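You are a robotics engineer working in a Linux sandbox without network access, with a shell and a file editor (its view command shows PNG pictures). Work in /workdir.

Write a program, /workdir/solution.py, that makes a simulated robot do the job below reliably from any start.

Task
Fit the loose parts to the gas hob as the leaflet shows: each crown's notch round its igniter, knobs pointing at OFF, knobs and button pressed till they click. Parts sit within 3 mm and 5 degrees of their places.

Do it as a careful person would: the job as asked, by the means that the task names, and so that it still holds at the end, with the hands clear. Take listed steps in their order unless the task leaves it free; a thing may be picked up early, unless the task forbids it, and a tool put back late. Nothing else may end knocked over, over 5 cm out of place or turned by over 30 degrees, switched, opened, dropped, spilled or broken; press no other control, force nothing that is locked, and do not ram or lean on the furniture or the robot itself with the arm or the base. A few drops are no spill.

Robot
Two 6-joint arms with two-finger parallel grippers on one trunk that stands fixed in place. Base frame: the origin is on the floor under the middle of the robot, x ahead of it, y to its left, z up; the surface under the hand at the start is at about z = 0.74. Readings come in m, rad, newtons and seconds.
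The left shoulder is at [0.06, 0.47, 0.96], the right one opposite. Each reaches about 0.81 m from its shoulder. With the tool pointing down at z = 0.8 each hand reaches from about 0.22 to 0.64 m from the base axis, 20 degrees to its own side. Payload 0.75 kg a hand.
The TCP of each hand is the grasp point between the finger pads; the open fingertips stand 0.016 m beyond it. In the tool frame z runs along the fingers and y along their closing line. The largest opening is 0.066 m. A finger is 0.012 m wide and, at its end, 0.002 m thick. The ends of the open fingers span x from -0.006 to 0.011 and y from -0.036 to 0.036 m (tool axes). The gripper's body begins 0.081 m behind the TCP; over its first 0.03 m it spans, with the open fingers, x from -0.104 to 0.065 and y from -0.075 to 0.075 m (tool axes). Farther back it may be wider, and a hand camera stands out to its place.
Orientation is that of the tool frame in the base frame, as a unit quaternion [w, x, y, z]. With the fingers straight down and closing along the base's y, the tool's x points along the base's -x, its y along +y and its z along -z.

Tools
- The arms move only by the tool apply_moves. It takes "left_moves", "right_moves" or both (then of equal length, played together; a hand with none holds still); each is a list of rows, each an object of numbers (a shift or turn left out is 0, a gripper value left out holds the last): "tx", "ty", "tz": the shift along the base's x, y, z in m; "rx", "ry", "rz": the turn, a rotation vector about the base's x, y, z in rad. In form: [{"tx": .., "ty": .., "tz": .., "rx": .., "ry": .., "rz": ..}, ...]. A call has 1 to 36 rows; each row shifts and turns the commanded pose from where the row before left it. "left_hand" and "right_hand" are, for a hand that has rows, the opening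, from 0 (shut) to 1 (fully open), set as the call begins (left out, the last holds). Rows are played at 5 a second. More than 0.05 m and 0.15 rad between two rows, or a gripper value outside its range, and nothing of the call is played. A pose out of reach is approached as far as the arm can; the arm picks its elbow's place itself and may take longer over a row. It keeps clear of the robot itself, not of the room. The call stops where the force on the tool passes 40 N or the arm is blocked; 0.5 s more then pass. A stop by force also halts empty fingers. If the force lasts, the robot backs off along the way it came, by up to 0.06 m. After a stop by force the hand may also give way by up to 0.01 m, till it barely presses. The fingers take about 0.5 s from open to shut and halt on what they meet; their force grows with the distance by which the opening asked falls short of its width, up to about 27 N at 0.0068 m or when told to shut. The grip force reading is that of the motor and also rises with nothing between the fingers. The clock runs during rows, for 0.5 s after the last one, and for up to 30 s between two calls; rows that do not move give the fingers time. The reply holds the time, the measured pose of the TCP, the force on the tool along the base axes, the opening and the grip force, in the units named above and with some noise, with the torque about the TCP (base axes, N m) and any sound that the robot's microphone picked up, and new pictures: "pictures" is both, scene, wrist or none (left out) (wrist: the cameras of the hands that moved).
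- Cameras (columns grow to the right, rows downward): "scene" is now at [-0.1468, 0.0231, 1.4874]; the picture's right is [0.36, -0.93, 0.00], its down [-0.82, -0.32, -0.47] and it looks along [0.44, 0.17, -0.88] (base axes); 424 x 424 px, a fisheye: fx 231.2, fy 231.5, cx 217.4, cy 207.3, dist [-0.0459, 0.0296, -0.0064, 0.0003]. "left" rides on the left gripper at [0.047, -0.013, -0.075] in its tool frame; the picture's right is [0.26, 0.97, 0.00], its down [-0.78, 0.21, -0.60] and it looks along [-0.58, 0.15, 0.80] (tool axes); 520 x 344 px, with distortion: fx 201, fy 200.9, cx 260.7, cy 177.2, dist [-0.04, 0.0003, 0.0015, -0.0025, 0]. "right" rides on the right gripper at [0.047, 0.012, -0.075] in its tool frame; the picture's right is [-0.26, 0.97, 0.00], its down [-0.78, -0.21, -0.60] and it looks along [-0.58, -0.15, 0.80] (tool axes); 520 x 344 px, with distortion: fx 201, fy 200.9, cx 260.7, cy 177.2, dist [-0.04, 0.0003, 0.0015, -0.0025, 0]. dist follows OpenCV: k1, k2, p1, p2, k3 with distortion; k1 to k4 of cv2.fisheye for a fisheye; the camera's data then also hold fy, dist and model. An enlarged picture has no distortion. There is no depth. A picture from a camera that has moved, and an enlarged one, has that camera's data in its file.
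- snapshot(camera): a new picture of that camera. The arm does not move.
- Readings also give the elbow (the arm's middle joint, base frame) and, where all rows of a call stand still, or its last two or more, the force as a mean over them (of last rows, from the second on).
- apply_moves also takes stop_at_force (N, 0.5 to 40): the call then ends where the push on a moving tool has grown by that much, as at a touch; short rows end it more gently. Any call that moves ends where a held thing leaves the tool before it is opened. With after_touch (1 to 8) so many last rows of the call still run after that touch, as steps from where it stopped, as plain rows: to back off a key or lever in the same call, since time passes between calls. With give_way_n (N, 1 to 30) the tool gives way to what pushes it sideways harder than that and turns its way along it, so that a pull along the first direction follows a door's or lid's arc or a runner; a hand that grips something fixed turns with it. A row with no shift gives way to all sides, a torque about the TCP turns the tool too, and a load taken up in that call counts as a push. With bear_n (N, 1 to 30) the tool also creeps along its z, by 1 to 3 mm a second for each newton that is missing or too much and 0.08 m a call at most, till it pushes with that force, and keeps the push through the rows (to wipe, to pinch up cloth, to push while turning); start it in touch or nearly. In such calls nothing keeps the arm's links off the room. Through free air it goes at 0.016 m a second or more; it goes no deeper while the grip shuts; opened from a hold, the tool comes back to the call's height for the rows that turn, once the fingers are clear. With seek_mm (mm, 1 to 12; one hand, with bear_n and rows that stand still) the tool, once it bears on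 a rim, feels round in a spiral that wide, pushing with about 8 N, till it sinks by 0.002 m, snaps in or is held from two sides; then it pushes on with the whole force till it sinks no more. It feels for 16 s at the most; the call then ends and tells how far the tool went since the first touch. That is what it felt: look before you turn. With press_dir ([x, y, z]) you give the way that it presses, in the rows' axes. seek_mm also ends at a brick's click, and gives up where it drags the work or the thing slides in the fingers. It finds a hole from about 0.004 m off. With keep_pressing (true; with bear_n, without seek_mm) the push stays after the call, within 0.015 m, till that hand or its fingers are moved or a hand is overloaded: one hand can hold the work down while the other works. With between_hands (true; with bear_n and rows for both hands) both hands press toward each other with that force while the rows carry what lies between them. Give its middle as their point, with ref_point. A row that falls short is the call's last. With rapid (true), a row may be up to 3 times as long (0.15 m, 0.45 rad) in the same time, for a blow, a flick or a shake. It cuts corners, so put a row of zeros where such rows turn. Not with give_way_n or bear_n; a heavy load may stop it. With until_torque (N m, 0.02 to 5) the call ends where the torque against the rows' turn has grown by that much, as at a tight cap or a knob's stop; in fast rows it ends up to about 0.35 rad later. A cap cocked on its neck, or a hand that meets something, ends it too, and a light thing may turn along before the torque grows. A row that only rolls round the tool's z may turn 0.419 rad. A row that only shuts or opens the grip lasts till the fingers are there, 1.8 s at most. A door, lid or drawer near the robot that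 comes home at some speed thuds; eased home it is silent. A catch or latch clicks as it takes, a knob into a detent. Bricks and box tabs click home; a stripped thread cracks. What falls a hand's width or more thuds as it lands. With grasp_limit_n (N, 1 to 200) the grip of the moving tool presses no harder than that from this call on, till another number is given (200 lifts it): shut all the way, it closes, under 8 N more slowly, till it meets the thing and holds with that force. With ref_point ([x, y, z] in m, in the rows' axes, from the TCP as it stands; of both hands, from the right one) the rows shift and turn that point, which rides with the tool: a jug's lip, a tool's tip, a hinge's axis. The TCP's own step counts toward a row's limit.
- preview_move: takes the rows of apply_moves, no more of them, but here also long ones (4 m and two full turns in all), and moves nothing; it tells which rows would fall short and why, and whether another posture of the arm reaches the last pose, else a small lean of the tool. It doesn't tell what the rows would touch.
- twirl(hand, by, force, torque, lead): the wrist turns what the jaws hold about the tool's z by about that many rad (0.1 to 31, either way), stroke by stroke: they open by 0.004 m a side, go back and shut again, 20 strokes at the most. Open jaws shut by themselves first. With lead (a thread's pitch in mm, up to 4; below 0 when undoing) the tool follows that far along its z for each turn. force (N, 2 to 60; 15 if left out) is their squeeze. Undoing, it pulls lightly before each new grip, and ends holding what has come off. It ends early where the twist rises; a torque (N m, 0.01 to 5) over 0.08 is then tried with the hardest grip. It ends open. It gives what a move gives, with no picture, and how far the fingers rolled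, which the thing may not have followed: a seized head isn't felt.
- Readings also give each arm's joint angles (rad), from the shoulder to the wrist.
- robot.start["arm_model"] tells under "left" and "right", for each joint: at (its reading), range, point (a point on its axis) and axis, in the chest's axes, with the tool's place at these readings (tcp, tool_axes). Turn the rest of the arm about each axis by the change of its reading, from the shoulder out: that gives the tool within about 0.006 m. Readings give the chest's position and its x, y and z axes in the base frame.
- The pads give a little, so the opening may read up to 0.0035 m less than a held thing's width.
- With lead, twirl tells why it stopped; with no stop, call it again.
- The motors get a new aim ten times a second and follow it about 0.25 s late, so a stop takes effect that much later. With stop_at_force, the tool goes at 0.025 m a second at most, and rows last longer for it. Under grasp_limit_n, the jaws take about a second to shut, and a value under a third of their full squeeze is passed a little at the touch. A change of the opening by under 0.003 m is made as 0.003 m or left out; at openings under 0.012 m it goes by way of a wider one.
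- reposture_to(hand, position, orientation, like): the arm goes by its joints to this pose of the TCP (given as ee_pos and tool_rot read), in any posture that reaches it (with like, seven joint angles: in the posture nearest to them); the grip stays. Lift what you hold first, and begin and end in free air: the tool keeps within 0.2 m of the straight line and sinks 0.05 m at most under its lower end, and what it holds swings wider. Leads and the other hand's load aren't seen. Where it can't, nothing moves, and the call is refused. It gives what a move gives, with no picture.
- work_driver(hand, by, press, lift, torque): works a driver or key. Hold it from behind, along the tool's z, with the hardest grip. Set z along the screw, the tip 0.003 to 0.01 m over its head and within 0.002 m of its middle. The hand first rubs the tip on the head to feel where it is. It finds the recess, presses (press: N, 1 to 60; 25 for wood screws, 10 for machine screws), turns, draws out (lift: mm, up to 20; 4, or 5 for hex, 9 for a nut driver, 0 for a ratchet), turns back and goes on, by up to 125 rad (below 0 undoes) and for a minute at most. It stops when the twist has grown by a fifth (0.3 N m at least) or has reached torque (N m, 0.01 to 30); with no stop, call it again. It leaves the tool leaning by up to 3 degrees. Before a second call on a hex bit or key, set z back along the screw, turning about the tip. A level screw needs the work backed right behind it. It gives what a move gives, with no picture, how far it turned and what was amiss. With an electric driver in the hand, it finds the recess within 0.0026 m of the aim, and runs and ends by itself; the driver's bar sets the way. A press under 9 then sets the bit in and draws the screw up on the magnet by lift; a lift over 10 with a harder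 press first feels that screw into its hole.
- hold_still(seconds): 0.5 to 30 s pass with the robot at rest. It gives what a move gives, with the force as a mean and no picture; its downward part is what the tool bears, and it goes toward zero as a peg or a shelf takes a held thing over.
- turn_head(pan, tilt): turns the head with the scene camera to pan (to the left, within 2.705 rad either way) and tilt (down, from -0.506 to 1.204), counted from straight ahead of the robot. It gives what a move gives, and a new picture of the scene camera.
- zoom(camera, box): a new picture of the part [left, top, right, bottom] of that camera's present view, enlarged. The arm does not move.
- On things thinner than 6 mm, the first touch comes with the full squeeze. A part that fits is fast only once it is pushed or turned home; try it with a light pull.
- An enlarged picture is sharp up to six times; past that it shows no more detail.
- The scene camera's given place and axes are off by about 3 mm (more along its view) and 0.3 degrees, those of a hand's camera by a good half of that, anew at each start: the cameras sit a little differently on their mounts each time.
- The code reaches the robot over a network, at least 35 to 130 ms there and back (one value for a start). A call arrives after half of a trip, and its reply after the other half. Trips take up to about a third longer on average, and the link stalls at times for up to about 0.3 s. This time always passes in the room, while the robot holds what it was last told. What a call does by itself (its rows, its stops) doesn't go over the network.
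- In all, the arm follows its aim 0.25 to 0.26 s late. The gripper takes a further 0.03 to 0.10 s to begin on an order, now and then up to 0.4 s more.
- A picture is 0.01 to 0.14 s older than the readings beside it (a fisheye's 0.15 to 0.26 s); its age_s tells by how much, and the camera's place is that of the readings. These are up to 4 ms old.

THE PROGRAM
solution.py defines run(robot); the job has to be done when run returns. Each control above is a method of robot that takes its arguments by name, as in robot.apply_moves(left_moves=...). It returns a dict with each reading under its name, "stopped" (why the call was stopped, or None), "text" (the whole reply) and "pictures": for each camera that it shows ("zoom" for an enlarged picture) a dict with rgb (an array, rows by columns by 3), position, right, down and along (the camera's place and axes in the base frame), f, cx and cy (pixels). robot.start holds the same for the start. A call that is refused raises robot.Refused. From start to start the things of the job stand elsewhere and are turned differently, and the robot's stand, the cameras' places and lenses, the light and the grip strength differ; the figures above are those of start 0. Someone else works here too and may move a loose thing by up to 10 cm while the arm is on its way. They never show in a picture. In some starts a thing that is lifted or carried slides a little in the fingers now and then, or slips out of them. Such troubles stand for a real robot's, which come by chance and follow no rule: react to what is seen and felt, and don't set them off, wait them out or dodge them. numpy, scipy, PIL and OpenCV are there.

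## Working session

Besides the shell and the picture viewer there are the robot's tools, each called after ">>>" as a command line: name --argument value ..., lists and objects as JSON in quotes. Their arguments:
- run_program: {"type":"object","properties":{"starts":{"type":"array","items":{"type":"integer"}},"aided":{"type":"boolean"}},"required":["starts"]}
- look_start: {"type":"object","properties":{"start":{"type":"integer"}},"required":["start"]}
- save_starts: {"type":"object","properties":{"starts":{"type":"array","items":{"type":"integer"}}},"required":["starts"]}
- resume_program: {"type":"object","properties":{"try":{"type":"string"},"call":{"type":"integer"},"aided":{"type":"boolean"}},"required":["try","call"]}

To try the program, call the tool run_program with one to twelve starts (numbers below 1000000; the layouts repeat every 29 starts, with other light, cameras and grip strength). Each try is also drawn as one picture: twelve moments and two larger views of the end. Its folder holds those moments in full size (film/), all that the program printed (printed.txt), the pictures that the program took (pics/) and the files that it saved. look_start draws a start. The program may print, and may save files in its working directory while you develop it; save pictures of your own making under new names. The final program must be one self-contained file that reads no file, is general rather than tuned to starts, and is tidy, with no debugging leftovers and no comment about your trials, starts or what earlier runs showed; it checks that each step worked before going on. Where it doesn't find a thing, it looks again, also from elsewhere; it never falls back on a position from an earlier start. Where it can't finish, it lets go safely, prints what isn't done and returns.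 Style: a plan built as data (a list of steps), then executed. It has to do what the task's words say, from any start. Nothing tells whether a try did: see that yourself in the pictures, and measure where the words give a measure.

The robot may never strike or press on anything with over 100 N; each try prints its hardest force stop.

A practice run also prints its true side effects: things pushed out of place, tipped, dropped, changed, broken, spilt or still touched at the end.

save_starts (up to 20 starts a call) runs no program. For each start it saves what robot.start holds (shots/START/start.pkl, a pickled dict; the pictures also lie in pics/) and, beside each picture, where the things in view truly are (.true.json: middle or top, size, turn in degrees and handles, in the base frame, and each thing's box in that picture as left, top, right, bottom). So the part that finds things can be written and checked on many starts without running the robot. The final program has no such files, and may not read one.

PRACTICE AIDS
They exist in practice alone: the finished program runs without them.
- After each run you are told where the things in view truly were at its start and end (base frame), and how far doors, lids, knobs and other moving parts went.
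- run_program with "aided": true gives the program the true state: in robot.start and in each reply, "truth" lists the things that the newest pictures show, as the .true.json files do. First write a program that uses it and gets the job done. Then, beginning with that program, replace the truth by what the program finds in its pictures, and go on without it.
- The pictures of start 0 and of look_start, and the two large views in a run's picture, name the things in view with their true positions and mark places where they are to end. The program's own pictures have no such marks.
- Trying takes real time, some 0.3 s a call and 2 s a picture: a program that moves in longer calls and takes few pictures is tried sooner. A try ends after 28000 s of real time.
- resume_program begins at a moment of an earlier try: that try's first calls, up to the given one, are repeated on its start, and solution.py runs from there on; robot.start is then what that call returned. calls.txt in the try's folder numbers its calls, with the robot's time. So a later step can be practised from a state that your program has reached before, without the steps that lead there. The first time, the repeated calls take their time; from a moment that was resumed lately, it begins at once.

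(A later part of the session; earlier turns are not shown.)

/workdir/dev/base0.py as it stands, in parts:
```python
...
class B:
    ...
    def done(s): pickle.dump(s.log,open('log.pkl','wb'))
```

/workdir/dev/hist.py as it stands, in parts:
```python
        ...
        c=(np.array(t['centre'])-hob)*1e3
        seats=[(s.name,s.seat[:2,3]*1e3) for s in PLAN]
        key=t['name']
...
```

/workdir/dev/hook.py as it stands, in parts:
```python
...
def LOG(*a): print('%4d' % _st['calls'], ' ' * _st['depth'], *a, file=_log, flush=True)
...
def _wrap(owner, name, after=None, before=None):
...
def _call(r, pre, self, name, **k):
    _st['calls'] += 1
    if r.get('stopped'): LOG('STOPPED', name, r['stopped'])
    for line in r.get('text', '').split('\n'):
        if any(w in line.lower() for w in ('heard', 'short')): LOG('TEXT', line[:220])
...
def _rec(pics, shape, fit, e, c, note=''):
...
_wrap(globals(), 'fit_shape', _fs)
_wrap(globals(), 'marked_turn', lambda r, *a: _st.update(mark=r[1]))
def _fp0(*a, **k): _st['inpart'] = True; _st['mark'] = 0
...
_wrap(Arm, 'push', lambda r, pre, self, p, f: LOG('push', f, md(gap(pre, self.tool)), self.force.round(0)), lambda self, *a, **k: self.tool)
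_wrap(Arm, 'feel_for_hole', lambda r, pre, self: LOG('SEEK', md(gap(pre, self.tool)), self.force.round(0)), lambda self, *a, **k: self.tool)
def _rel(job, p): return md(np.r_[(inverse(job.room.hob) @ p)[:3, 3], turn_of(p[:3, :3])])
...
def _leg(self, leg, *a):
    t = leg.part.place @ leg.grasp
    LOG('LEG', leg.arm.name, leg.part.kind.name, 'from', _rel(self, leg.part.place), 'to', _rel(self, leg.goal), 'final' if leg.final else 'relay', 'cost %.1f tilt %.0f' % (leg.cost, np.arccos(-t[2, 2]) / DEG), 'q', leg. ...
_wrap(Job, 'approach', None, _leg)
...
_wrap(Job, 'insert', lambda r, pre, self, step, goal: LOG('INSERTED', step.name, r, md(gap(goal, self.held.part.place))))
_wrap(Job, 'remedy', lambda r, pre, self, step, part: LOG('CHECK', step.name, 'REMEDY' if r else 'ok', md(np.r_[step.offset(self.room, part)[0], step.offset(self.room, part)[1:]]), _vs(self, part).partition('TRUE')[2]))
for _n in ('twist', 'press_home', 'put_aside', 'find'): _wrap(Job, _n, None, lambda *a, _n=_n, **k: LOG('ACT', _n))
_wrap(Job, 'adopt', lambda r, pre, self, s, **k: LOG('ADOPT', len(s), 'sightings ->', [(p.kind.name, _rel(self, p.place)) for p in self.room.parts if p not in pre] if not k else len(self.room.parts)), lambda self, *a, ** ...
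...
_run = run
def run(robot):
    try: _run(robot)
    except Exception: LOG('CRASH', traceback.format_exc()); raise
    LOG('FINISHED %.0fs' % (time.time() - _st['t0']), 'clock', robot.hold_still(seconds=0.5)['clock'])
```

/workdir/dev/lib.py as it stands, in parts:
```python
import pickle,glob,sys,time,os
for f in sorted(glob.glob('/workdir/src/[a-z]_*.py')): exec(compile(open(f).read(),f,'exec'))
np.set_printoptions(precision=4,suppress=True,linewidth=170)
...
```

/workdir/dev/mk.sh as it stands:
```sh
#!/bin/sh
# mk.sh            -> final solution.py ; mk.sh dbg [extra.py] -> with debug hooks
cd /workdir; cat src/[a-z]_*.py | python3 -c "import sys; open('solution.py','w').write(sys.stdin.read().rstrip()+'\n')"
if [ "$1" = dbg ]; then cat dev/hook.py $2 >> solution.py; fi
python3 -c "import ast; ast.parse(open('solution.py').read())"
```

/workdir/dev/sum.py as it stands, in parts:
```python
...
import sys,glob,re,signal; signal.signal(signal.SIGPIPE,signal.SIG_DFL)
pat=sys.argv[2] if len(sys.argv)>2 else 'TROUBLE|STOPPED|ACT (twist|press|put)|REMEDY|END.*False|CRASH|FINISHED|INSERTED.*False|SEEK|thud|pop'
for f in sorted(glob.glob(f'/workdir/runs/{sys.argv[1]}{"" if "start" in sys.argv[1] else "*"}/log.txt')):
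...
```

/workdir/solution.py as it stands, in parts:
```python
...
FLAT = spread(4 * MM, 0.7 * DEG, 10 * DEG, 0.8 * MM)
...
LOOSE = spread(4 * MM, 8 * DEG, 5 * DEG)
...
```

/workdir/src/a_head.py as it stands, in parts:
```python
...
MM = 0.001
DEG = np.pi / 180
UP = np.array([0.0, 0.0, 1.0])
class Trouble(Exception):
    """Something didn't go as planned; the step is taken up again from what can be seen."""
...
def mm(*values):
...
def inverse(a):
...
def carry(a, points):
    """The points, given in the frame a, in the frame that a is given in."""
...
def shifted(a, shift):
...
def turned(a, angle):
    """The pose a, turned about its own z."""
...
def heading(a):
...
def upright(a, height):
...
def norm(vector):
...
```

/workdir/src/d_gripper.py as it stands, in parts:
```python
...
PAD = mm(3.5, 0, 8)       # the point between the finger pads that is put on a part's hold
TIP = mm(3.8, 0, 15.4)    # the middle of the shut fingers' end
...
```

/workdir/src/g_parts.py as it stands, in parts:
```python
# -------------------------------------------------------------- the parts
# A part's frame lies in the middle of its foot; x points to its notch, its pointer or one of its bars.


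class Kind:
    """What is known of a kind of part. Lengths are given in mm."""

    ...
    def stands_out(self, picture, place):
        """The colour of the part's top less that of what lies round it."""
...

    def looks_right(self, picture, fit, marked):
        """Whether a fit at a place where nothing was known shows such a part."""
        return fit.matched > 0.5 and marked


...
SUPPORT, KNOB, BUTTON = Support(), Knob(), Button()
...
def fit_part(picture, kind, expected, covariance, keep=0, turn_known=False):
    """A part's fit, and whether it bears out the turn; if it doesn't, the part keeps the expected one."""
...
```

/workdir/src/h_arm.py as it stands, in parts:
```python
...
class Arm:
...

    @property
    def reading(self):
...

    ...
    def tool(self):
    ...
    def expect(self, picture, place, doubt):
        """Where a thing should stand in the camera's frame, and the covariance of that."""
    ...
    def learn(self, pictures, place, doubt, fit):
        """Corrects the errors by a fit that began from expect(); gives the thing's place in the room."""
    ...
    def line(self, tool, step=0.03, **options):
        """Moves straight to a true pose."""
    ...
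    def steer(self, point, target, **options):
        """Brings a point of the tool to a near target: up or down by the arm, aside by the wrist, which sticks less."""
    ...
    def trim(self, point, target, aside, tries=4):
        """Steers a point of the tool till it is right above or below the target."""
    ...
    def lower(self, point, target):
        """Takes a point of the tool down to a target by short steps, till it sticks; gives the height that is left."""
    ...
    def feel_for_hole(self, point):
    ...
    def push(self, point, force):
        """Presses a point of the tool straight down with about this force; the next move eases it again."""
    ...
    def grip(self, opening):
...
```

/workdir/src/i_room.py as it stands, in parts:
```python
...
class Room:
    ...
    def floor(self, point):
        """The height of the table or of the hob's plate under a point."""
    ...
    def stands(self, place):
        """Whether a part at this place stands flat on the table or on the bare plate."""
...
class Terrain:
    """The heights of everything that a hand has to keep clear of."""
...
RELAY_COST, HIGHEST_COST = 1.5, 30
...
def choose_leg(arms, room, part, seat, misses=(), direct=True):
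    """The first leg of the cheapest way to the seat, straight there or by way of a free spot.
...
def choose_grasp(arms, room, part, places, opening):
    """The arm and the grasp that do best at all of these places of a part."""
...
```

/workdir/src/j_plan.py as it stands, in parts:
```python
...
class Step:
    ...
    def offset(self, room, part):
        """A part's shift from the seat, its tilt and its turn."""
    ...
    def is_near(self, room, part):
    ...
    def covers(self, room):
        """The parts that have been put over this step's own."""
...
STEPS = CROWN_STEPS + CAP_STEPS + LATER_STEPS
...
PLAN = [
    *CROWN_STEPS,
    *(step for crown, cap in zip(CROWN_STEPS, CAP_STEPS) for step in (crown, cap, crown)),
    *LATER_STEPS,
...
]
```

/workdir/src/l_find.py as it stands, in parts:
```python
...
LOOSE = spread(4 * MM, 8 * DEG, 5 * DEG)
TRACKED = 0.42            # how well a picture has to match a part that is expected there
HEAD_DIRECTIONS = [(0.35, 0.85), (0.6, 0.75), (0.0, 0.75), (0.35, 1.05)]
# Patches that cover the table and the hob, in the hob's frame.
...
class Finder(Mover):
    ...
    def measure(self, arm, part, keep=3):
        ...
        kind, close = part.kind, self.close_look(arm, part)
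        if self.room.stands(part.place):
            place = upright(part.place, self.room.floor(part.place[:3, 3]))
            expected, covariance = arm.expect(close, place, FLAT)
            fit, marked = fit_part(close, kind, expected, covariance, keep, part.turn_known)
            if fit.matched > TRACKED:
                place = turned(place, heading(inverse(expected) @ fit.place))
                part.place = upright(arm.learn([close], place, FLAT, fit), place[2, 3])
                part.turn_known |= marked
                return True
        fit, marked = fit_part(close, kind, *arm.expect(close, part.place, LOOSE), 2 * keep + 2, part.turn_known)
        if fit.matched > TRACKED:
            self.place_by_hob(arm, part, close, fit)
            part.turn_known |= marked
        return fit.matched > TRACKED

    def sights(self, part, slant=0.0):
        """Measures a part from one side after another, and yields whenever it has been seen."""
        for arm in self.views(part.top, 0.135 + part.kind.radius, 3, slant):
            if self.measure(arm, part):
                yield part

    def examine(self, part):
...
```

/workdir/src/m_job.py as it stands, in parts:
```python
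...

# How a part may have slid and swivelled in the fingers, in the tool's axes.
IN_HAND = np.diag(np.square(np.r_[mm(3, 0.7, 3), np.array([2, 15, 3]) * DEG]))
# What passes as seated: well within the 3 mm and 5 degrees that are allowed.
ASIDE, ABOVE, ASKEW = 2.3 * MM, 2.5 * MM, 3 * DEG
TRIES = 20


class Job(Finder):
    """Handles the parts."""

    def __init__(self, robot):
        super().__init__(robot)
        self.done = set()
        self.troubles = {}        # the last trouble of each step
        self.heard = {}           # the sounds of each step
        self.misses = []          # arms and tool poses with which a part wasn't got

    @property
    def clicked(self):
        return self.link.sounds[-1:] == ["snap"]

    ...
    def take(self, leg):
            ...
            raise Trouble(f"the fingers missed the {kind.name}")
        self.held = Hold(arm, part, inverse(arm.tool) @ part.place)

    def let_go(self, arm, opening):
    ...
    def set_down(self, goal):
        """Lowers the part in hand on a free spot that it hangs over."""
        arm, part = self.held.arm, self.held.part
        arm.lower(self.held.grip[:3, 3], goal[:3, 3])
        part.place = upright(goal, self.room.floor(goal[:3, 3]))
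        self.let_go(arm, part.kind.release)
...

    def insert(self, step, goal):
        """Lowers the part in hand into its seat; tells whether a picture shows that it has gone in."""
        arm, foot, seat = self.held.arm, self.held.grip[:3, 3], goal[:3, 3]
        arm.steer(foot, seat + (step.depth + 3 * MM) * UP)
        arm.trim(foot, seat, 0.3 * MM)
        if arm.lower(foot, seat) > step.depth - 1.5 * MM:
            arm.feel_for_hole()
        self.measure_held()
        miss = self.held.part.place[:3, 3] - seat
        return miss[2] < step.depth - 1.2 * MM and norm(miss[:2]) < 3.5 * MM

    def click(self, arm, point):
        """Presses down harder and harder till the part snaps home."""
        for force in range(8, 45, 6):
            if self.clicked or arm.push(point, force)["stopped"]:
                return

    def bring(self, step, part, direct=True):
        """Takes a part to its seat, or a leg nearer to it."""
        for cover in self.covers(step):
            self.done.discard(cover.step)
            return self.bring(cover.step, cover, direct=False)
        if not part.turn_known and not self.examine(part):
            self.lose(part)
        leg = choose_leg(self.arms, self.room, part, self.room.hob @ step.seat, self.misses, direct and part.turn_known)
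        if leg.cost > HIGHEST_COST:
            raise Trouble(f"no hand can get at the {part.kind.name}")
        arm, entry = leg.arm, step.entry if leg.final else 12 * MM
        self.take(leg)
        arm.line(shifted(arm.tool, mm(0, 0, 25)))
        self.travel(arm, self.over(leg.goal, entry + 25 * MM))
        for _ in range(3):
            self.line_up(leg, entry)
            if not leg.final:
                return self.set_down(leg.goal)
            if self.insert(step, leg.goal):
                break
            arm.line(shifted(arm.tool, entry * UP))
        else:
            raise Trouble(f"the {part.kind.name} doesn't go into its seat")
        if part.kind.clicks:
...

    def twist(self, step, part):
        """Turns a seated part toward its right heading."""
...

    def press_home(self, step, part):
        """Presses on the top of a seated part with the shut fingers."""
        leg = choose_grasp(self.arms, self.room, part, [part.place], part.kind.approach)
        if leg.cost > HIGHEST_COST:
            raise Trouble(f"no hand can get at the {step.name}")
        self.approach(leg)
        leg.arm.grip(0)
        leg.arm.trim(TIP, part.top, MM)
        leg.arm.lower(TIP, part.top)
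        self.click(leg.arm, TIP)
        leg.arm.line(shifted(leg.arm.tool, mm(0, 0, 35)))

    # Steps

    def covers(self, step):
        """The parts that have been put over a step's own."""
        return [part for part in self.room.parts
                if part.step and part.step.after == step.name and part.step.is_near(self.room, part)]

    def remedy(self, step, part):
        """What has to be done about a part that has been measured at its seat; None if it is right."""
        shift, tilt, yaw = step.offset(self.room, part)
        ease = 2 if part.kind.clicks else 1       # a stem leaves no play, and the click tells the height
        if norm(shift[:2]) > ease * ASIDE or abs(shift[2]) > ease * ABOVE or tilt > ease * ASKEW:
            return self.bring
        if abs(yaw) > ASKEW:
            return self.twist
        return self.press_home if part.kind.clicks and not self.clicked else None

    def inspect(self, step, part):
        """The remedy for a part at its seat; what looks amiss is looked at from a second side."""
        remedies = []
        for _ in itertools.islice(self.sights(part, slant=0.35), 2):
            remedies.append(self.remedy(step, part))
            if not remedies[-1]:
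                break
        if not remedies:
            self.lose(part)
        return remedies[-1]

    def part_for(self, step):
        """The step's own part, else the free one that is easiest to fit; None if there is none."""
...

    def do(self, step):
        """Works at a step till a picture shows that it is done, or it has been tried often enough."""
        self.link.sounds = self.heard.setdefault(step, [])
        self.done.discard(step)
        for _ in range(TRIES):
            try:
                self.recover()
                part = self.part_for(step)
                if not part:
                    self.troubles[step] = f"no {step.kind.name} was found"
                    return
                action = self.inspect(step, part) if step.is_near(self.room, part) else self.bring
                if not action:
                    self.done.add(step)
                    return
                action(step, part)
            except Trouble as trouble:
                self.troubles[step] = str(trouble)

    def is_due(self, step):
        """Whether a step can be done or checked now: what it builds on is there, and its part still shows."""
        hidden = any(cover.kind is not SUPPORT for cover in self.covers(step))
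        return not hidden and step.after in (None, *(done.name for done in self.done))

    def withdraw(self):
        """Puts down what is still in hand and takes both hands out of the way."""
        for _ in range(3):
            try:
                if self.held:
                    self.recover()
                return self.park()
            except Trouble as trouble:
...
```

View /workdir/view/a.png

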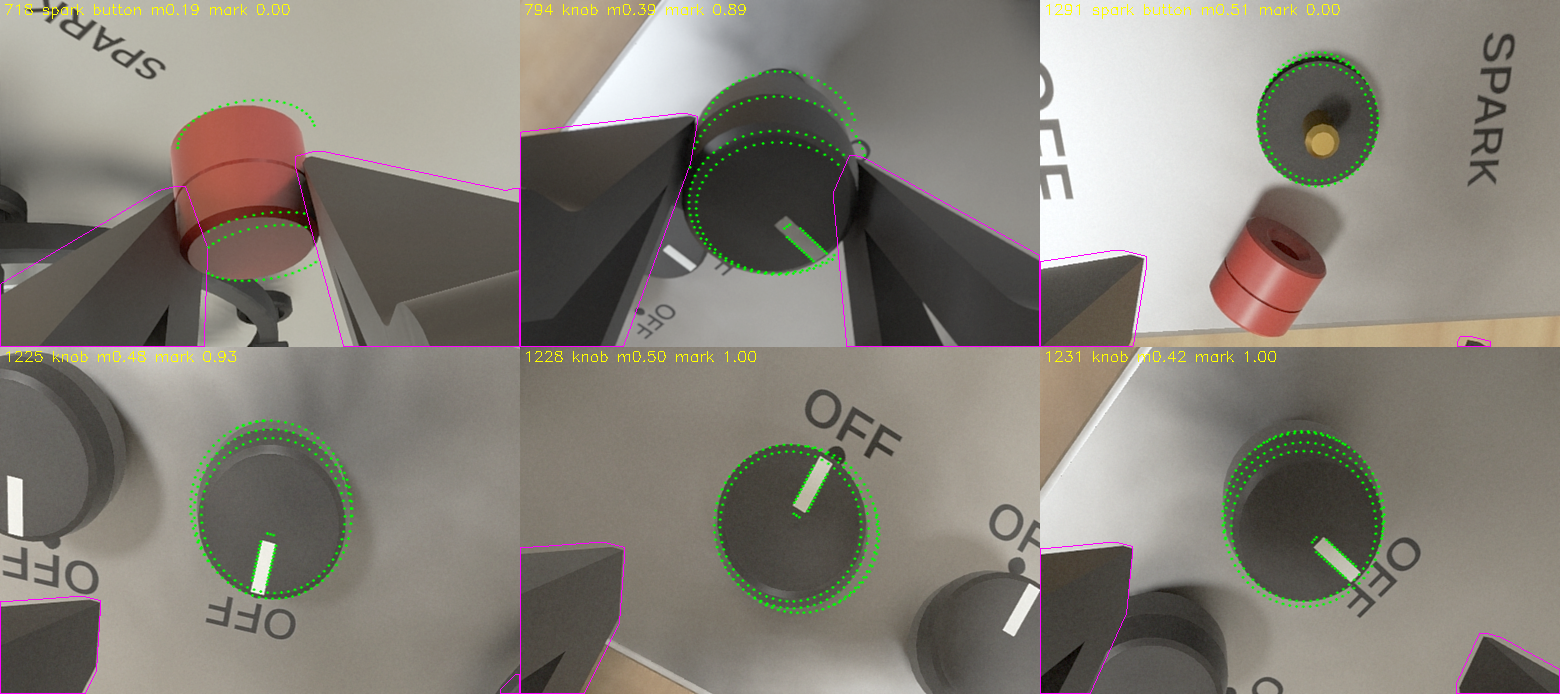

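```bash
cd /workdir && cat > dev/ed.py <<'EOF'
def sub(f,a,b,n=1):
    s=open(f).read(); assert s.count(a)>=1,(f,a); open(f,'w').write(s.replace(a,b) if n==0 else s.replace(a,b,n))
def between(f,a,b,new):
    s=open(f).read(); i=s.index(a); j=s.index(b,i) if b else len(s); open(f,'w').write(s[:i]+new+s[j:])
A,B,C,D,E,F,G,H,I,J,K,L,M=['/workdir/src/'+n+'.py' for n in 'a_head b_picture c_edges d_gripper e_arm f_hob g_parts h_arm i_room j_plan k_move l_find m_job'.split()]
EOF
python3 - <<'EOF'
exec(open('/workdir/dev/ed.py').read())
sub(G,'''    def looks_right(self, picture, fit, marked):
        """Whether a fit at''','''    def is_there(self, picture, fit):
        """Whether a fit shows such a part where one is expected."""
        return fit.matched > TRACKED

    def looks_right(self, picture, fit, marked):
        """Whether a fit at''')
sub(G,'''    def looks_right(self, picture, fit, marked):
        return fit.matched > 0.3 and''','''    def is_there(self, picture, fit):
        return fit.matched > TRACKED and self.stands_out(picture, fit.place)[2] > 0.035

    def looks_right(self, picture, fit, marked):
        return fit.matched > 0.3 and''')
sub(G,'''its pointer or one of its bars.

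''','''its pointer or one of its bars.

TRACKED = 0.42            # how well a picture has to match a part that is expected there

''')
sub(L,'''TRACKED = 0.42            # how well a picture has to match a part that is expected there
''','')
between(L,'''        if self.room.stands(part.place):''','    def sights(','''        if self.room.stands(part.place):
            place = upright(part.place, self.room.floor(part.place[:3, 3]))
            expected, covariance = arm.expect(close, place, FLAT)
            fit, marked = fit_part(close, kind, expected, covariance, keep, part.turn_known)
            if kind.is_there(close, fit):
                place = turned(place, heading(inverse(expected) @ fit.place))
                part.place = upright(arm.learn([close], place, FLAT, fit), place[2, 3])
                part.turn_known |= marked
                return True
        places = [part.place]
        if part.step and part.step.is_near(self.room, part):
            places.append(turned(self.room.hob @ part.step.seat, heading(inverse(self.room.hob @ part.step.seat) @ part.place)))
        fits = [fit_part(close, kind, *arm.expect(close, place, LOOSE), 2 * keep + 2, part.turn_known) for place in places]
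        fit, marked = max(fits, key=lambda found: found[0].count)
        if not kind.is_there(close, fit):
            return False
        self.place_by_hob(arm, part, close, fit)
        part.turn_known |= marked
        return True

''')
sub(L,'''        if part.step and part.step.is_near(self.room, part):
            places.append(turned(self.room.hob @ part.step.seat, heading(inverse(self.room.hob @ part.step.seat) @ part.place)))
''','''        if part.step and part.step.is_near(self.room, part):
            seat = self.room.hob @ part.step.seat
            places.append(turned(seat, heading(inverse(seat) @ part.place)))
''')
between(M,'# How a part may have slid','    @property','''# How a part may have slid and swivelled in the fingers, in the tool's axes.
IN_HAND = np.diag(np.square(np.r_[mm(3, 1, 3), np.array([2, 15, 3]) * DEG]))
# What passes as seated, within the 3 mm and 5 degrees that are allowed; a part that turns freely is set closer.
ABOVE, ASKEW, ASKEW_IF_FREE = 2.3 * MM, 4 * DEG, 2 * DEG
TRIES = 16                # the most actions for one step


class Job(Finder):
    """Handles the parts."""

    def __init__(self, robot):
        super().__init__(robot)
        self.done = set()
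        self.undone = set()       # steps whose parts have just been taken off again
        self.tries = dict.fromkeys(STEPS, 0)
        self.troubles = dict.fromkeys(STEPS, "not seen to be right")
        self.heard = {step: [] for step in STEPS}
        self.misses = []          # arms and tool poses with which a part wasn't got

''')
sub(M,'''        self.held = Hold(arm, part, inverse(arm.tool) @ part.place)
''','''        grip = inverse(arm.tool) @ part.place
        grip[1, 3] -= carry(grip @ leg.grasp, PAD)[1]       # the fingers have centred it
        self.held = Hold(arm, part, grip)

    def lift(self):
        """Raises the part in hand straight up; one that is stuck is let go."""
        arm, kind, before = self.held.arm, self.held.part.kind, self.held.arm.tool
        arm.line(shifted(before, mm(0, 0, 30)))
        if arm.tool[2, 3] - before[2, 3] < 10 * MM:
            self.let_go(arm, kind.release)
            raise Trouble(f"the {kind.name} is stuck")
''')
sub(M,'''        arm, part = self.held.arm, self.held.part
        place, terrain = arm.tool @ self.held.grip, Terrain(self.room, without=part)
''','''        self.lift()
        arm, part = self.held.arm, self.held.part
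        place, terrain = arm.tool @ self.held.grip, Terrain(self.room, without=part)
''')
between(M,'    def insert(','    def twist(','''    def insert(self, step, goal):
        """Lowers the part in hand into its seat; tells whether a picture shows that it has gone in."""
        arm, foot, seat = self.held.arm, self.held.grip[:3, 3], goal[:3, 3]
        inside = min(step.depth - 1.2 * MM, 3.5 * MM)
        arm.steer(foot, seat + (step.depth + 3 * MM) * UP)
        arm.trim(foot, seat, 0.4 * MM)
        if arm.lower(foot, seat) > inside:
            arm.feel_for_hole(foot)
        self.measure_held()
        miss = self.held.part.place[:3, 3] - seat
        return miss[2] < inside and norm(miss[:2]) < 3.5 * MM

    def bring(self, step, part, direct=True):
        """Takes a part to its seat, or a leg nearer to it."""
        if not part.turn_known and not self.examine(part):
            self.lose(part)
        leg = choose_leg(self.arms, self.room, part, self.room.hob @ step.seat, self.misses, direct and part.turn_known)
        if leg.cost > HIGHEST_COST:
            raise Trouble(f"no hand can get at the {part.kind.name}")
        arm, entry = leg.arm, step.entry if leg.final else 12 * MM
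        self.take(leg)
        self.lift()
        self.travel(arm, self.over(leg.goal, entry + 25 * MM))
        for _ in range(3):
            self.line_up(leg, entry)
            if not leg.final:
                return self.set_down(leg.goal)
            if self.insert(step, leg.goal):
                return self.let_go(arm, part.kind.release)
            self.lift()
        raise Trouble(f"the {part.kind.name} doesn't go into its seat")

    def uncover(self, step, part):
        """Takes off the uppermost of the parts that lie over a step's own."""
        while step.covers(self.room):
            part = step.covers(self.room)[0]
            step = part.step
        self.done.discard(step)
        self.undone.add(step)
        self.bring(step, part, direct=False)

''')
between(M,'    def press_home(','    def part_for(','''    def press_home(self, step, part):
        """Presses on the top of a seated part with the shut fingers, harder and harder till it clicks."""
        leg = choose_grasp(self.arms, self.room, part, [part.place], part.kind.approach)
        if leg.cost > HIGHEST_COST:
            raise Trouble(f"no hand can get at the {step.name}")
        arm = leg.arm
        self.approach(leg)
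        arm.grip(0)
        arm.trim(TIP, part.top, MM)
        arm.lower(TIP, part.top)
        for force in range(12, 45, 6):
            if self.clicked or norm(carry(arm.tool, TIP) - part.top) > 7 * MM or arm.push(TIP, force)["stopped"]:
                break
        arm.line(shifted(arm.tool, mm(0, 0, 35)))

    # Steps

    def remedy(self, step, part):
        """What has to be done about a part that has been measured at its seat; None if it is right."""
        shift, tilt, yaw = step.offset(self.room, part)
        covered = step.covers(self.room)
        free = not covered and not self.clicked and part.kind is not SUPPORT
        ease = 1.5 if covered or part.kind.clicks else 1
        if norm(shift[:2]) > ease * step.play or abs(shift[2]) > ease * ABOVE or tilt > ease * 3 * DEG:
            return self.uncover if covered else self.bring
        if abs(yaw) > (ASKEW_IF_FREE if free else ASKEW):
            return self.twist if free else self.uncover if covered else self.bring
        return self.press_home if part.kind.clicks and not self.clicked else None

    def inspect(self, step, part):
        """The remedy for a part at its seat; what looks amiss is looked at from a second side."""
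        remedies = []
        for _ in itertools.islice(self.sights(part, slant=0.35), 2):
            remedies.append(self.remedy(step, part))
            if remedies[-1] in (None, self.press_home):
                break
        if not remedies and not step.covers(self.room):
            self.lose(part)
        return remedies[-1] if remedies else None

''')
between(M,'    def do(','    def withdraw(','''    def do(self, step):
        """Works at a step till a picture shows that it is done, or it has been tried often enough."""
        self.link.sounds = self.heard[step]
        self.done.discard(step)
        while self.tries[step] < TRIES:
            try:
                self.recover()
                part = self.part_for(step)
                if not part:
                    self.troubles[step] = f"no {step.kind.name} was found"
                    return
                action = self.inspect(step, part) if step.is_near(self.room, part) else self.bring
                if not action:
                    self.done.add(step)
                    return
                action(step, part)
            except Trouble as trouble:
                self.troubles[step] = str(trouble)
            self.tries[step] += 1

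    def work(self, plan):
        """Goes through the plan, and back in it to any part that had to be taken off again."""
        position = 0
        while position < len(plan):
            step = plan[position]
            if step.after in (None, *(done.name for done in self.done)):
                self.do(step)
            position = min([position + 1, *map(plan.index, self.undone)])
            self.undone.clear()

''')
between(M,'def run(robot)',None,'''def run(robot):
    job = Job(robot)
    try:
        job.survey()
        job.work(PLAN)
    except Trouble as trouble:
        print(f"Stopped: {trouble}")
    job.withdraw()
    for step in STEPS:
        if step not in job.done:
            print(f"Not done: {step.name} ({job.troubles[step]})")
''')
K='dev/hook.py'
sub(K,"    _st['calls'] += 1\n","    _st['calls'] += 1\n    if _st['calls'] > _st.get('limit', 1500): raise RuntimeError('call limit')\n")
sub(K,"np.arccos(-t[2, 2])","np.arccos(min(1, -t[2, 2]))")
sub(K,"lambda r, pre, self: LOG('SEEK'","lambda r, pre, self, *a: LOG('SEEK'")
sub(K,"'REMEDY' if r else 'ok'","('ok' if not r else 'press' if r == self.press_home else 'REMEDY')")
sub(K,"('twist', 'press_home', 'put_aside', 'find')","('twist', 'press_home', 'put_aside', 'find', 'uncover')")
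sub(K,"_wrap(globals(), 'marked_turn'","_wrap(globals(), 'fit_under_cap', lambda r, pre, pic, kind, *a: _rec([pic], kind.shape, r, r.place, np.eye(6), 'capped'))\n_wrap(globals(), 'marked_turn'")
sub('dev/sum.py','ACT (twist|press|put)','ACT (twist|put|unc)')
sub('dev/hist.py','for s in PLAN','for s in STEPS')
EOF
dev/mk.sh dbg; grep -n "covers\|PLAN" src/*.py | cut -c1-140
```

```text
src/a_head.py:6:PLAN); each step is done, checked in a picture and repeated if need be.
src/j_plan.py:11:    after: str = None         # the step whose part this one covers
src/j_plan.py:21:    def covers(self, room):
src/j_plan.py:43:PLAN = [
src/l_find.py:105:        for cap in part.step.covers(self.room) if part.step in CROWN_STEPS else []:
src/m_job.py:163:        while step.covers(self.room):
src/m_job.py:164:            part = step.covers(self.room)[0]
src/m_job.py:204:        covered = step.covers(self.room)
src/m_job.py:220:        if not remedies and not step.covers(self.room):
src/m_job.py:296:        job.work(PLAN)
```

```bash
cd /workdir && ls && wc -l src/* solution.py && cat dev/mk.sh
```

```text
dev
pics
runs
shots
solution.py
src
src_bak1
src_bak2
start0
tools
view
   130 src/a_head.py
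    77 src/b_picture.py
   233 src/c_edges.py
    61 src/d_gripper.py
    54 src/e_arm.py
    67 src/f_hob.py
   242 src/g_parts.py
   272 src/h_arm.py
   200 src/i_room.py
    50 src/j_plan.py
    57 src/k_move.py
   218 src/l_find.py
   302 src/m_job.py
  2075 solution.py
  4038 total
#!/bin/sh
# mk.sh            -> final solution.py ; mk.sh dbg [extra.py] -> with debug hooks
cd /workdir; cat src/[a-z]_*.py | python3 -c "import sys; open('solution.py','w').write(sys.stdin.read().rstrip()+'\n')"
if [ "$1" = dbg ]; then cat dev/hook.py $2 >> solution.py; fi
python3 -c "import ast; ast.parse(open('solution.py').read())"
```

```bash
cd /workdir && cat src/j_plan.py src/m_job.py
```

```text
# --------------------------------------------------------------- the plan

@dataclass(frozen=True, eq=False)
class Step:
    name: str
    kind: Kind
    seat: np.ndarray          # in the hob's frame
    depth: float              # how far above its seat the part begins to go in
    entry: float              # from how far above it the part goes straight down
    play: float               # how far aside it may seem to lie
    after: str = None         # the step whose part this one covers

    def offset(self, room, part):
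        """A part's shift from the seat, its tilt and its turn."""
        place = inverse(room.hob @ self.seat) @ part.place
        return place[:3, 3], lean(place), wrap(heading(place), self.kind.period) if self.kind.period else 0.0

    def is_near(self, room, part):
        return norm(self.offset(room, part)[0]) < 15 * MM

    def covers(self, room):
        """The parts that have been put over this step's own."""
        return [part for part in room.parts
                if part.step and part.step.after == self.name and part.step.is_near(room, part)]


# The igniters stand toward the front of their burners; the OFF marks lie behind the spindles.
CROWN_STEPS = [Step(f"{b.name} crown", CROWNS[b.size], pose(b.centre + mm(0, 0, 2.6), about_z(np.pi)), *mm(5, 21, 2.6))
               for b in BURNERS]
CAP_STEPS = [Step(f"{b.name} cap", CAPS[b.size], pose(b.centre + mm(0, 0, 18)), *mm(6, 15, 2.6), f"{b.name} crown")
             for b in BURNERS]
LATER_STEPS = [
    *(Step(f"{b.name} pan support", SUPPORT, pose(b.centre + mm(0, 0, 2.5), about_z(np.pi / 4)), *mm(3.3, 25, 3.5),
           f"{b.name} cap") for b in BURNERS),
    *(Step(f"{name} knob", KNOB, pose(centre + mm(0, 0, 3.3)), *mm(10.5, 20, 3.5)) for name, centre in SPINDLES.items()),
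    Step("spark button", BUTTON, pose(SPARK_STEM + mm(0, 0, 3.7)), *mm(7.5, 17, 3.5)),
]
STEPS = CROWN_STEPS + CAP_STEPS + LATER_STEPS
KINDS = list(dict.fromkeys(step.kind for step in STEPS))

# A step that comes again is checked, and put right if need be. A jolt may turn a bare
# crown, so each is checked before and after its cap goes on; in the end all steps are.
PLAN = [
    *CROWN_STEPS,
    *(step for crown, cap in zip(CROWN_STEPS, CAP_STEPS) for step in (crown, cap, crown)),
    *LATER_STEPS,
    *STEPS,
]


# ---------------------------------------------------------------- the job

# How a part may have slid and swivelled in the fingers, in the tool's axes.
IN_HAND = np.diag(np.square(np.r_[mm(3, 1, 3), np.array([2, 15, 3]) * DEG]))
# What passes as seated, within the 3 mm and 5 degrees that are allowed; a part that turns freely is set closer.
ABOVE, ASKEW, ASKEW_IF_FREE = 2.3 * MM, 4 * DEG, 2 * DEG
TRIES = 16                # the most actions for one step


class Job(Finder):
    """Handles the parts."""

    def __init__(self, robot):
        super().__init__(robot)
        self.done = set()
        self.undone = set()       # steps whose parts have just been taken off again
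        self.tries = dict.fromkeys(STEPS, 0)
        self.troubles = dict.fromkeys(STEPS, "not seen to be right")
        self.heard = {step: [] for step in STEPS}
        self.misses = []          # arms and tool poses with which a part wasn't got

    @property
    def clicked(self):
        return self.link.sounds[-1:] == ["snap"]

    # Taking and leaving

    def approach(self, leg):
        """Brings the open fingers right above a part, measuring it on the way; gives the height left to its hold."""
        arm, part, planned = leg.arm, leg.part, leg.part.place
        clear = (part.kind.height - part.kind.hold + 16 * MM) * UP
        self.travel(arm, shifted(planned @ leg.grasp @ pose([0, 0, -0.05]), mm(0, 0, 15)), part.kind.approach)
        for keep, above in ((3, 6 * MM), (1, 0)):
            if not self.measure(arm, part, keep):
                self.lose(part)
            change = gap(planned, part.place)
            if norm(change[:3]) > 15 * MM or norm(change[3:]) > 12 * DEG:
                raise Trouble(f"the {part.kind.name} lies otherwise than planned for")
            arm.settle(shifted(part.place @ leg.grasp, clear + above * UP), 2 * MM, 3.5 * MM)
        return clear

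    def take(self, leg):
        arm, part, kind = leg.arm, leg.part, leg.part.kind
        clear = self.approach(leg)
        tool = part.place @ leg.grasp
        hold = carry(tool, PAD)
        arm.steer(PAD, hold + clear - mm(0, 0, 5))
        arm.trim(PAD, hold, 0.6 * MM)
        for _ in range(3):
            arm.steer(PAD, hold)
            miss = hold - carry(arm.tool, PAD)
            if norm(miss[:2]) < 1.2 * MM and abs(miss[2]) < 1.3 * MM:
                break
        arm.grip(0)
        if abs(arm.opening + 1.8 * MM - kind.width) > 2.5 * MM:
            self.misses.append((arm, tool))
            self.let_go(arm, kind.approach)
            raise Trouble(f"the fingers missed the {kind.name}")
        grip = inverse(arm.tool) @ part.place
        grip[1, 3] -= carry(grip @ leg.grasp, PAD)[1]       # the fingers have centred it
        self.held = Hold(arm, part, grip)

    def lift(self):
        """Raises the part in hand straight up; one that is stuck is let go."""
        arm, kind, before = self.held.arm, self.held.part.kind, self.held.arm.tool
        arm.line(shifted(before, mm(0, 0, 30)))
        if arm.tool[2, 3] - before[2, 3] < 10 * MM:
            self.let_go(arm, kind.release)
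            raise Trouble(f"the {kind.name} is stuck")

    def let_go(self, arm, opening):
        arm.line(arm.tool)
        arm.grip(opening)
        self.held = None
        arm.line(shifted(arm.tool, mm(0, 0, 30)))

    def measure_held(self):
        """Finds how the part lies in the fingers, and where they are over the hob."""
        arm, part, grip = self.held.arm, self.held.part, self.held.grip
        part.place = arm.tool @ grip
        close = arm.look(part.surroundings)
        axes = both_axes(arm.mount[:3, :3].T) @ lever(grip[:3, 3] - PAD)
        fit, _ = fit_part(close, part.kind, inverse(arm.mount) @ grip, axes @ IN_HAND @ axes.T, 8, part.turn_known)
        if fit.matched < TRACKED:
            raise Trouble(f"the {part.kind.name} doesn't lie in the fingers as it should")
        self.held.grip = arm.mount @ fit.place
        self.place_by_hob(arm, part, close, fit)

    def over(self, goal, height):
        """The tool's pose that holds the part this high over a place."""
        return shifted(goal @ inverse(self.held.grip), height * UP)

    def line_up(self, leg, height):
        """Brings the part in hand right over its goal, making up for how it lies in the fingers."""
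        arm, terrain = leg.arm, Terrain(self.room, without=leg.part)
        for _ in range(4):
            self.measure_held()
            if hand_costs(arm, self.over(leg.goal, 0)[None], terrain, leg.part.kind.release) > max(7, leg.cost + 2):
                raise Trouble(f"the {leg.part.kind.name} has slid too far in the fingers")
            miss = gap(arm.tool, self.over(leg.goal, height))
            arm.settle(self.over(leg.goal, height), 1.5 * MM, 2.5 * MM)
            if not leg.final or (norm(miss[:3]) < 5 * MM and norm(miss[3:]) < 2 * DEG):
                return

    def set_down(self, goal):
        """Lowers the part in hand on a free spot that it hangs over."""
        arm, part = self.held.arm, self.held.part
        arm.lower(self.held.grip[:3, 3], goal[:3, 3])
        part.place = upright(goal, self.room.floor(goal[:3, 3]))
        self.let_go(arm, part.kind.release)

    def put_aside(self):
        """Leaves the part in hand on a free spot nearby, with the hand turned as it is."""
        self.lift()
        arm, part = self.held.arm, self.held.part
        place, terrain = arm.tool @ self.held.grip, Terrain(self.room, without=part)
        goals = free_spots(self.room, part.kind, terrain, [place[:3, 3]])[:150]
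        goals[:, :3, :3] = place[:3, :3]
        goals[:, 2, 3] += part.kind.radius * np.sin(lean(place))
        costs = hand_costs(arm, goals @ inverse(self.held.grip), terrain, part.kind.release)
        goal = goals[np.argmin(costs + 5 * norm(goals[:, :3, 3] - place[:3, 3]))]
        self.travel(arm, self.over(goal, 35 * MM))
        arm.settle(self.over(goal, 12 * MM), 2 * MM, 3 * MM)
        part.turn_known = not part.kind.period
        self.set_down(goal)

    # Fitting

    def insert(self, step, goal):
        """Lowers the part in hand into its seat; tells whether a picture shows that it has gone in."""
        arm, foot, seat = self.held.arm, self.held.grip[:3, 3], goal[:3, 3]
        inside = min(step.depth - 1.2 * MM, 3.5 * MM)
        arm.steer(foot, seat + (step.depth + 3 * MM) * UP)
        arm.trim(foot, seat, 0.4 * MM)
        if arm.lower(foot, seat) > inside:
            arm.feel_for_hole(foot)
        self.measure_held()
        miss = self.held.part.place[:3, 3] - seat
        return miss[2] < inside and norm(miss[:2]) < 3.5 * MM

    def bring(self, step, part, direct=True):
        """Takes a part to its seat, or a leg nearer to it."""
        if not part.turn_known and not self.examine(part):
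            self.lose(part)
        leg = choose_leg(self.arms, self.room, part, self.room.hob @ step.seat, self.misses, direct and part.turn_known)
        if leg.cost > HIGHEST_COST:
            raise Trouble(f"no hand can get at the {part.kind.name}")
        arm, entry = leg.arm, step.entry if leg.final else 12 * MM
        self.take(leg)
        self.lift()
        self.travel(arm, self.over(leg.goal, entry + 25 * MM))
        for _ in range(3):
            self.line_up(leg, entry)
            if not leg.final:
                return self.set_down(leg.goal)
            if self.insert(step, leg.goal):
                return self.let_go(arm, part.kind.release)
            self.lift()
        raise Trouble(f"the {part.kind.name} doesn't go into its seat")

    def uncover(self, step, part):
        """Takes off the uppermost of the parts that lie over a step's own."""
        while step.covers(self.room):
            part = step.covers(self.room)[0]
            step = part.step
        self.done.discard(step)
        self.undone.add(step)
        self.bring(step, part, direct=False)

    def twist(self, step, part):
        """Turns a seated part toward its right heading."""
        def goal():
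            return turned(part.place, -np.clip(step.offset(self.room, part)[2], -45 * DEG, 45 * DEG))

        leg = choose_grasp(self.arms, self.room, part, [part.place, goal()], part.kind.approach)
        if leg.cost > HIGHEST_COST:
            return self.bring(step, part)
        self.take(leg)
        self.measure_held()
        leg.arm.settle(self.over(goal(), 0), MM, 2 * MM, tries=3)
        part.place = leg.arm.tool @ self.held.grip
        self.let_go(leg.arm, part.kind.release)

    def press_home(self, step, part):
        """Presses on the top of a seated part with the shut fingers, harder and harder till it clicks."""
        leg = choose_grasp(self.arms, self.room, part, [part.place], part.kind.approach)
        if leg.cost > HIGHEST_COST:
            raise Trouble(f"no hand can get at the {step.name}")
        arm = leg.arm
        self.approach(leg)
        arm.grip(0)
        arm.trim(TIP, part.top, MM)
        arm.lower(TIP, part.top)
        for force in range(12, 45, 6):
            if self.clicked or norm(carry(arm.tool, TIP) - part.top) > 7 * MM or arm.push(TIP, force)["stopped"]:
                break
        arm.line(shifted(arm.tool, mm(0, 0, 35)))

    # Steps

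    def remedy(self, step, part):
        """What has to be done about a part that has been measured at its seat; None if it is right."""
        shift, tilt, yaw = step.offset(self.room, part)
        covered = step.covers(self.room)
        free = not covered and not self.clicked and part.kind is not SUPPORT
        ease = 1.5 if covered or part.kind.clicks else 1
        if norm(shift[:2]) > ease * step.play or abs(shift[2]) > ease * ABOVE or tilt > ease * 3 * DEG:
            return self.uncover if covered else self.bring
        if abs(yaw) > (ASKEW_IF_FREE if free else ASKEW):
            return self.twist if free else self.uncover if covered else self.bring
        return self.press_home if part.kind.clicks and not self.clicked else None

    def inspect(self, step, part):
        """The remedy for a part at its seat; what looks amiss is looked at from a second side."""
        remedies = []
        for _ in itertools.islice(self.sights(part, slant=0.35), 2):
            remedies.append(self.remedy(step, part))
            if remedies[-1] in (None, self.press_home):
                break
        if not remedies and not step.covers(self.room):
            self.lose(part)
        return remedies[-1] if remedies else None

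    def part_for(self, step):
        """The step's own part, else the free one that is easiest to fit; None if there is none."""
        def effort(part):
            if part.step or step.is_near(self.room, part):
                return 0
            return 1 + choose_leg(self.arms, self.room, part, self.room.hob @ step.seat).cost

        own = [part for part in self.room.parts if part.step is step]
        free = [part for part in self.room.parts if part.kind is step.kind and not part.step]
        part = min(own or free, key=effort, default=None)
        if part:
            part.step = step
        return part

    def recover(self):
        """Frees the hand after a trouble, and looks for a part that has been lost."""
        if self.held:
            arm, part = self.held.arm, self.held.part
            arm.grip(0)
            part.place = arm.tool @ self.held.grip
            if arm.opening < 0.5 * part.kind.width:
                self.held = None
                self.lose(part)
            self.put_aside()
        if self.lost_at is not None:
            self.find(len(self.room.parts) + 1)

    def do(self, step):
        """Works at a step till a picture shows that it is done, or it has been tried often enough."""
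        self.link.sounds = self.heard[step]
        self.done.discard(step)
        while self.tries[step] < TRIES:
            try:
                self.recover()
                part = self.part_for(step)
                if not part:
                    self.troubles[step] = f"no {step.kind.name} was found"
                    return
                action = self.inspect(step, part) if step.is_near(self.room, part) else self.bring
                if not action:
                    self.done.add(step)
                    return
                action(step, part)
            except Trouble as trouble:
                self.troubles[step] = str(trouble)
            self.tries[step] += 1

    def work(self, plan):
        """Goes through the plan, and back in it to any part that had to be taken off again."""
        position = 0
        while position < len(plan):
            step = plan[position]
            if step.after in (None, *(done.name for done in self.done)):
                self.do(step)
            position = min([position + 1, *map(plan.index, self.undone)])
            self.undone.clear()

    def withdraw(self):
        """Puts down what is still in hand and takes both hands out of the way."""
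        for _ in range(3):
            try:
                if self.held:
                    self.recover()
                return self.park()
            except Trouble as trouble:
                print(f"While withdrawing: {trouble}")


def run(robot):
    job = Job(robot)
    try:
        job.survey()
        job.work(PLAN)
    except Trouble as trouble:
        print(f"Stopped: {trouble}")
    job.withdraw()
    for step in STEPS:
        if step not in job.done:
            print(f"Not done: {step.name} ({job.troubles[step]})")
```

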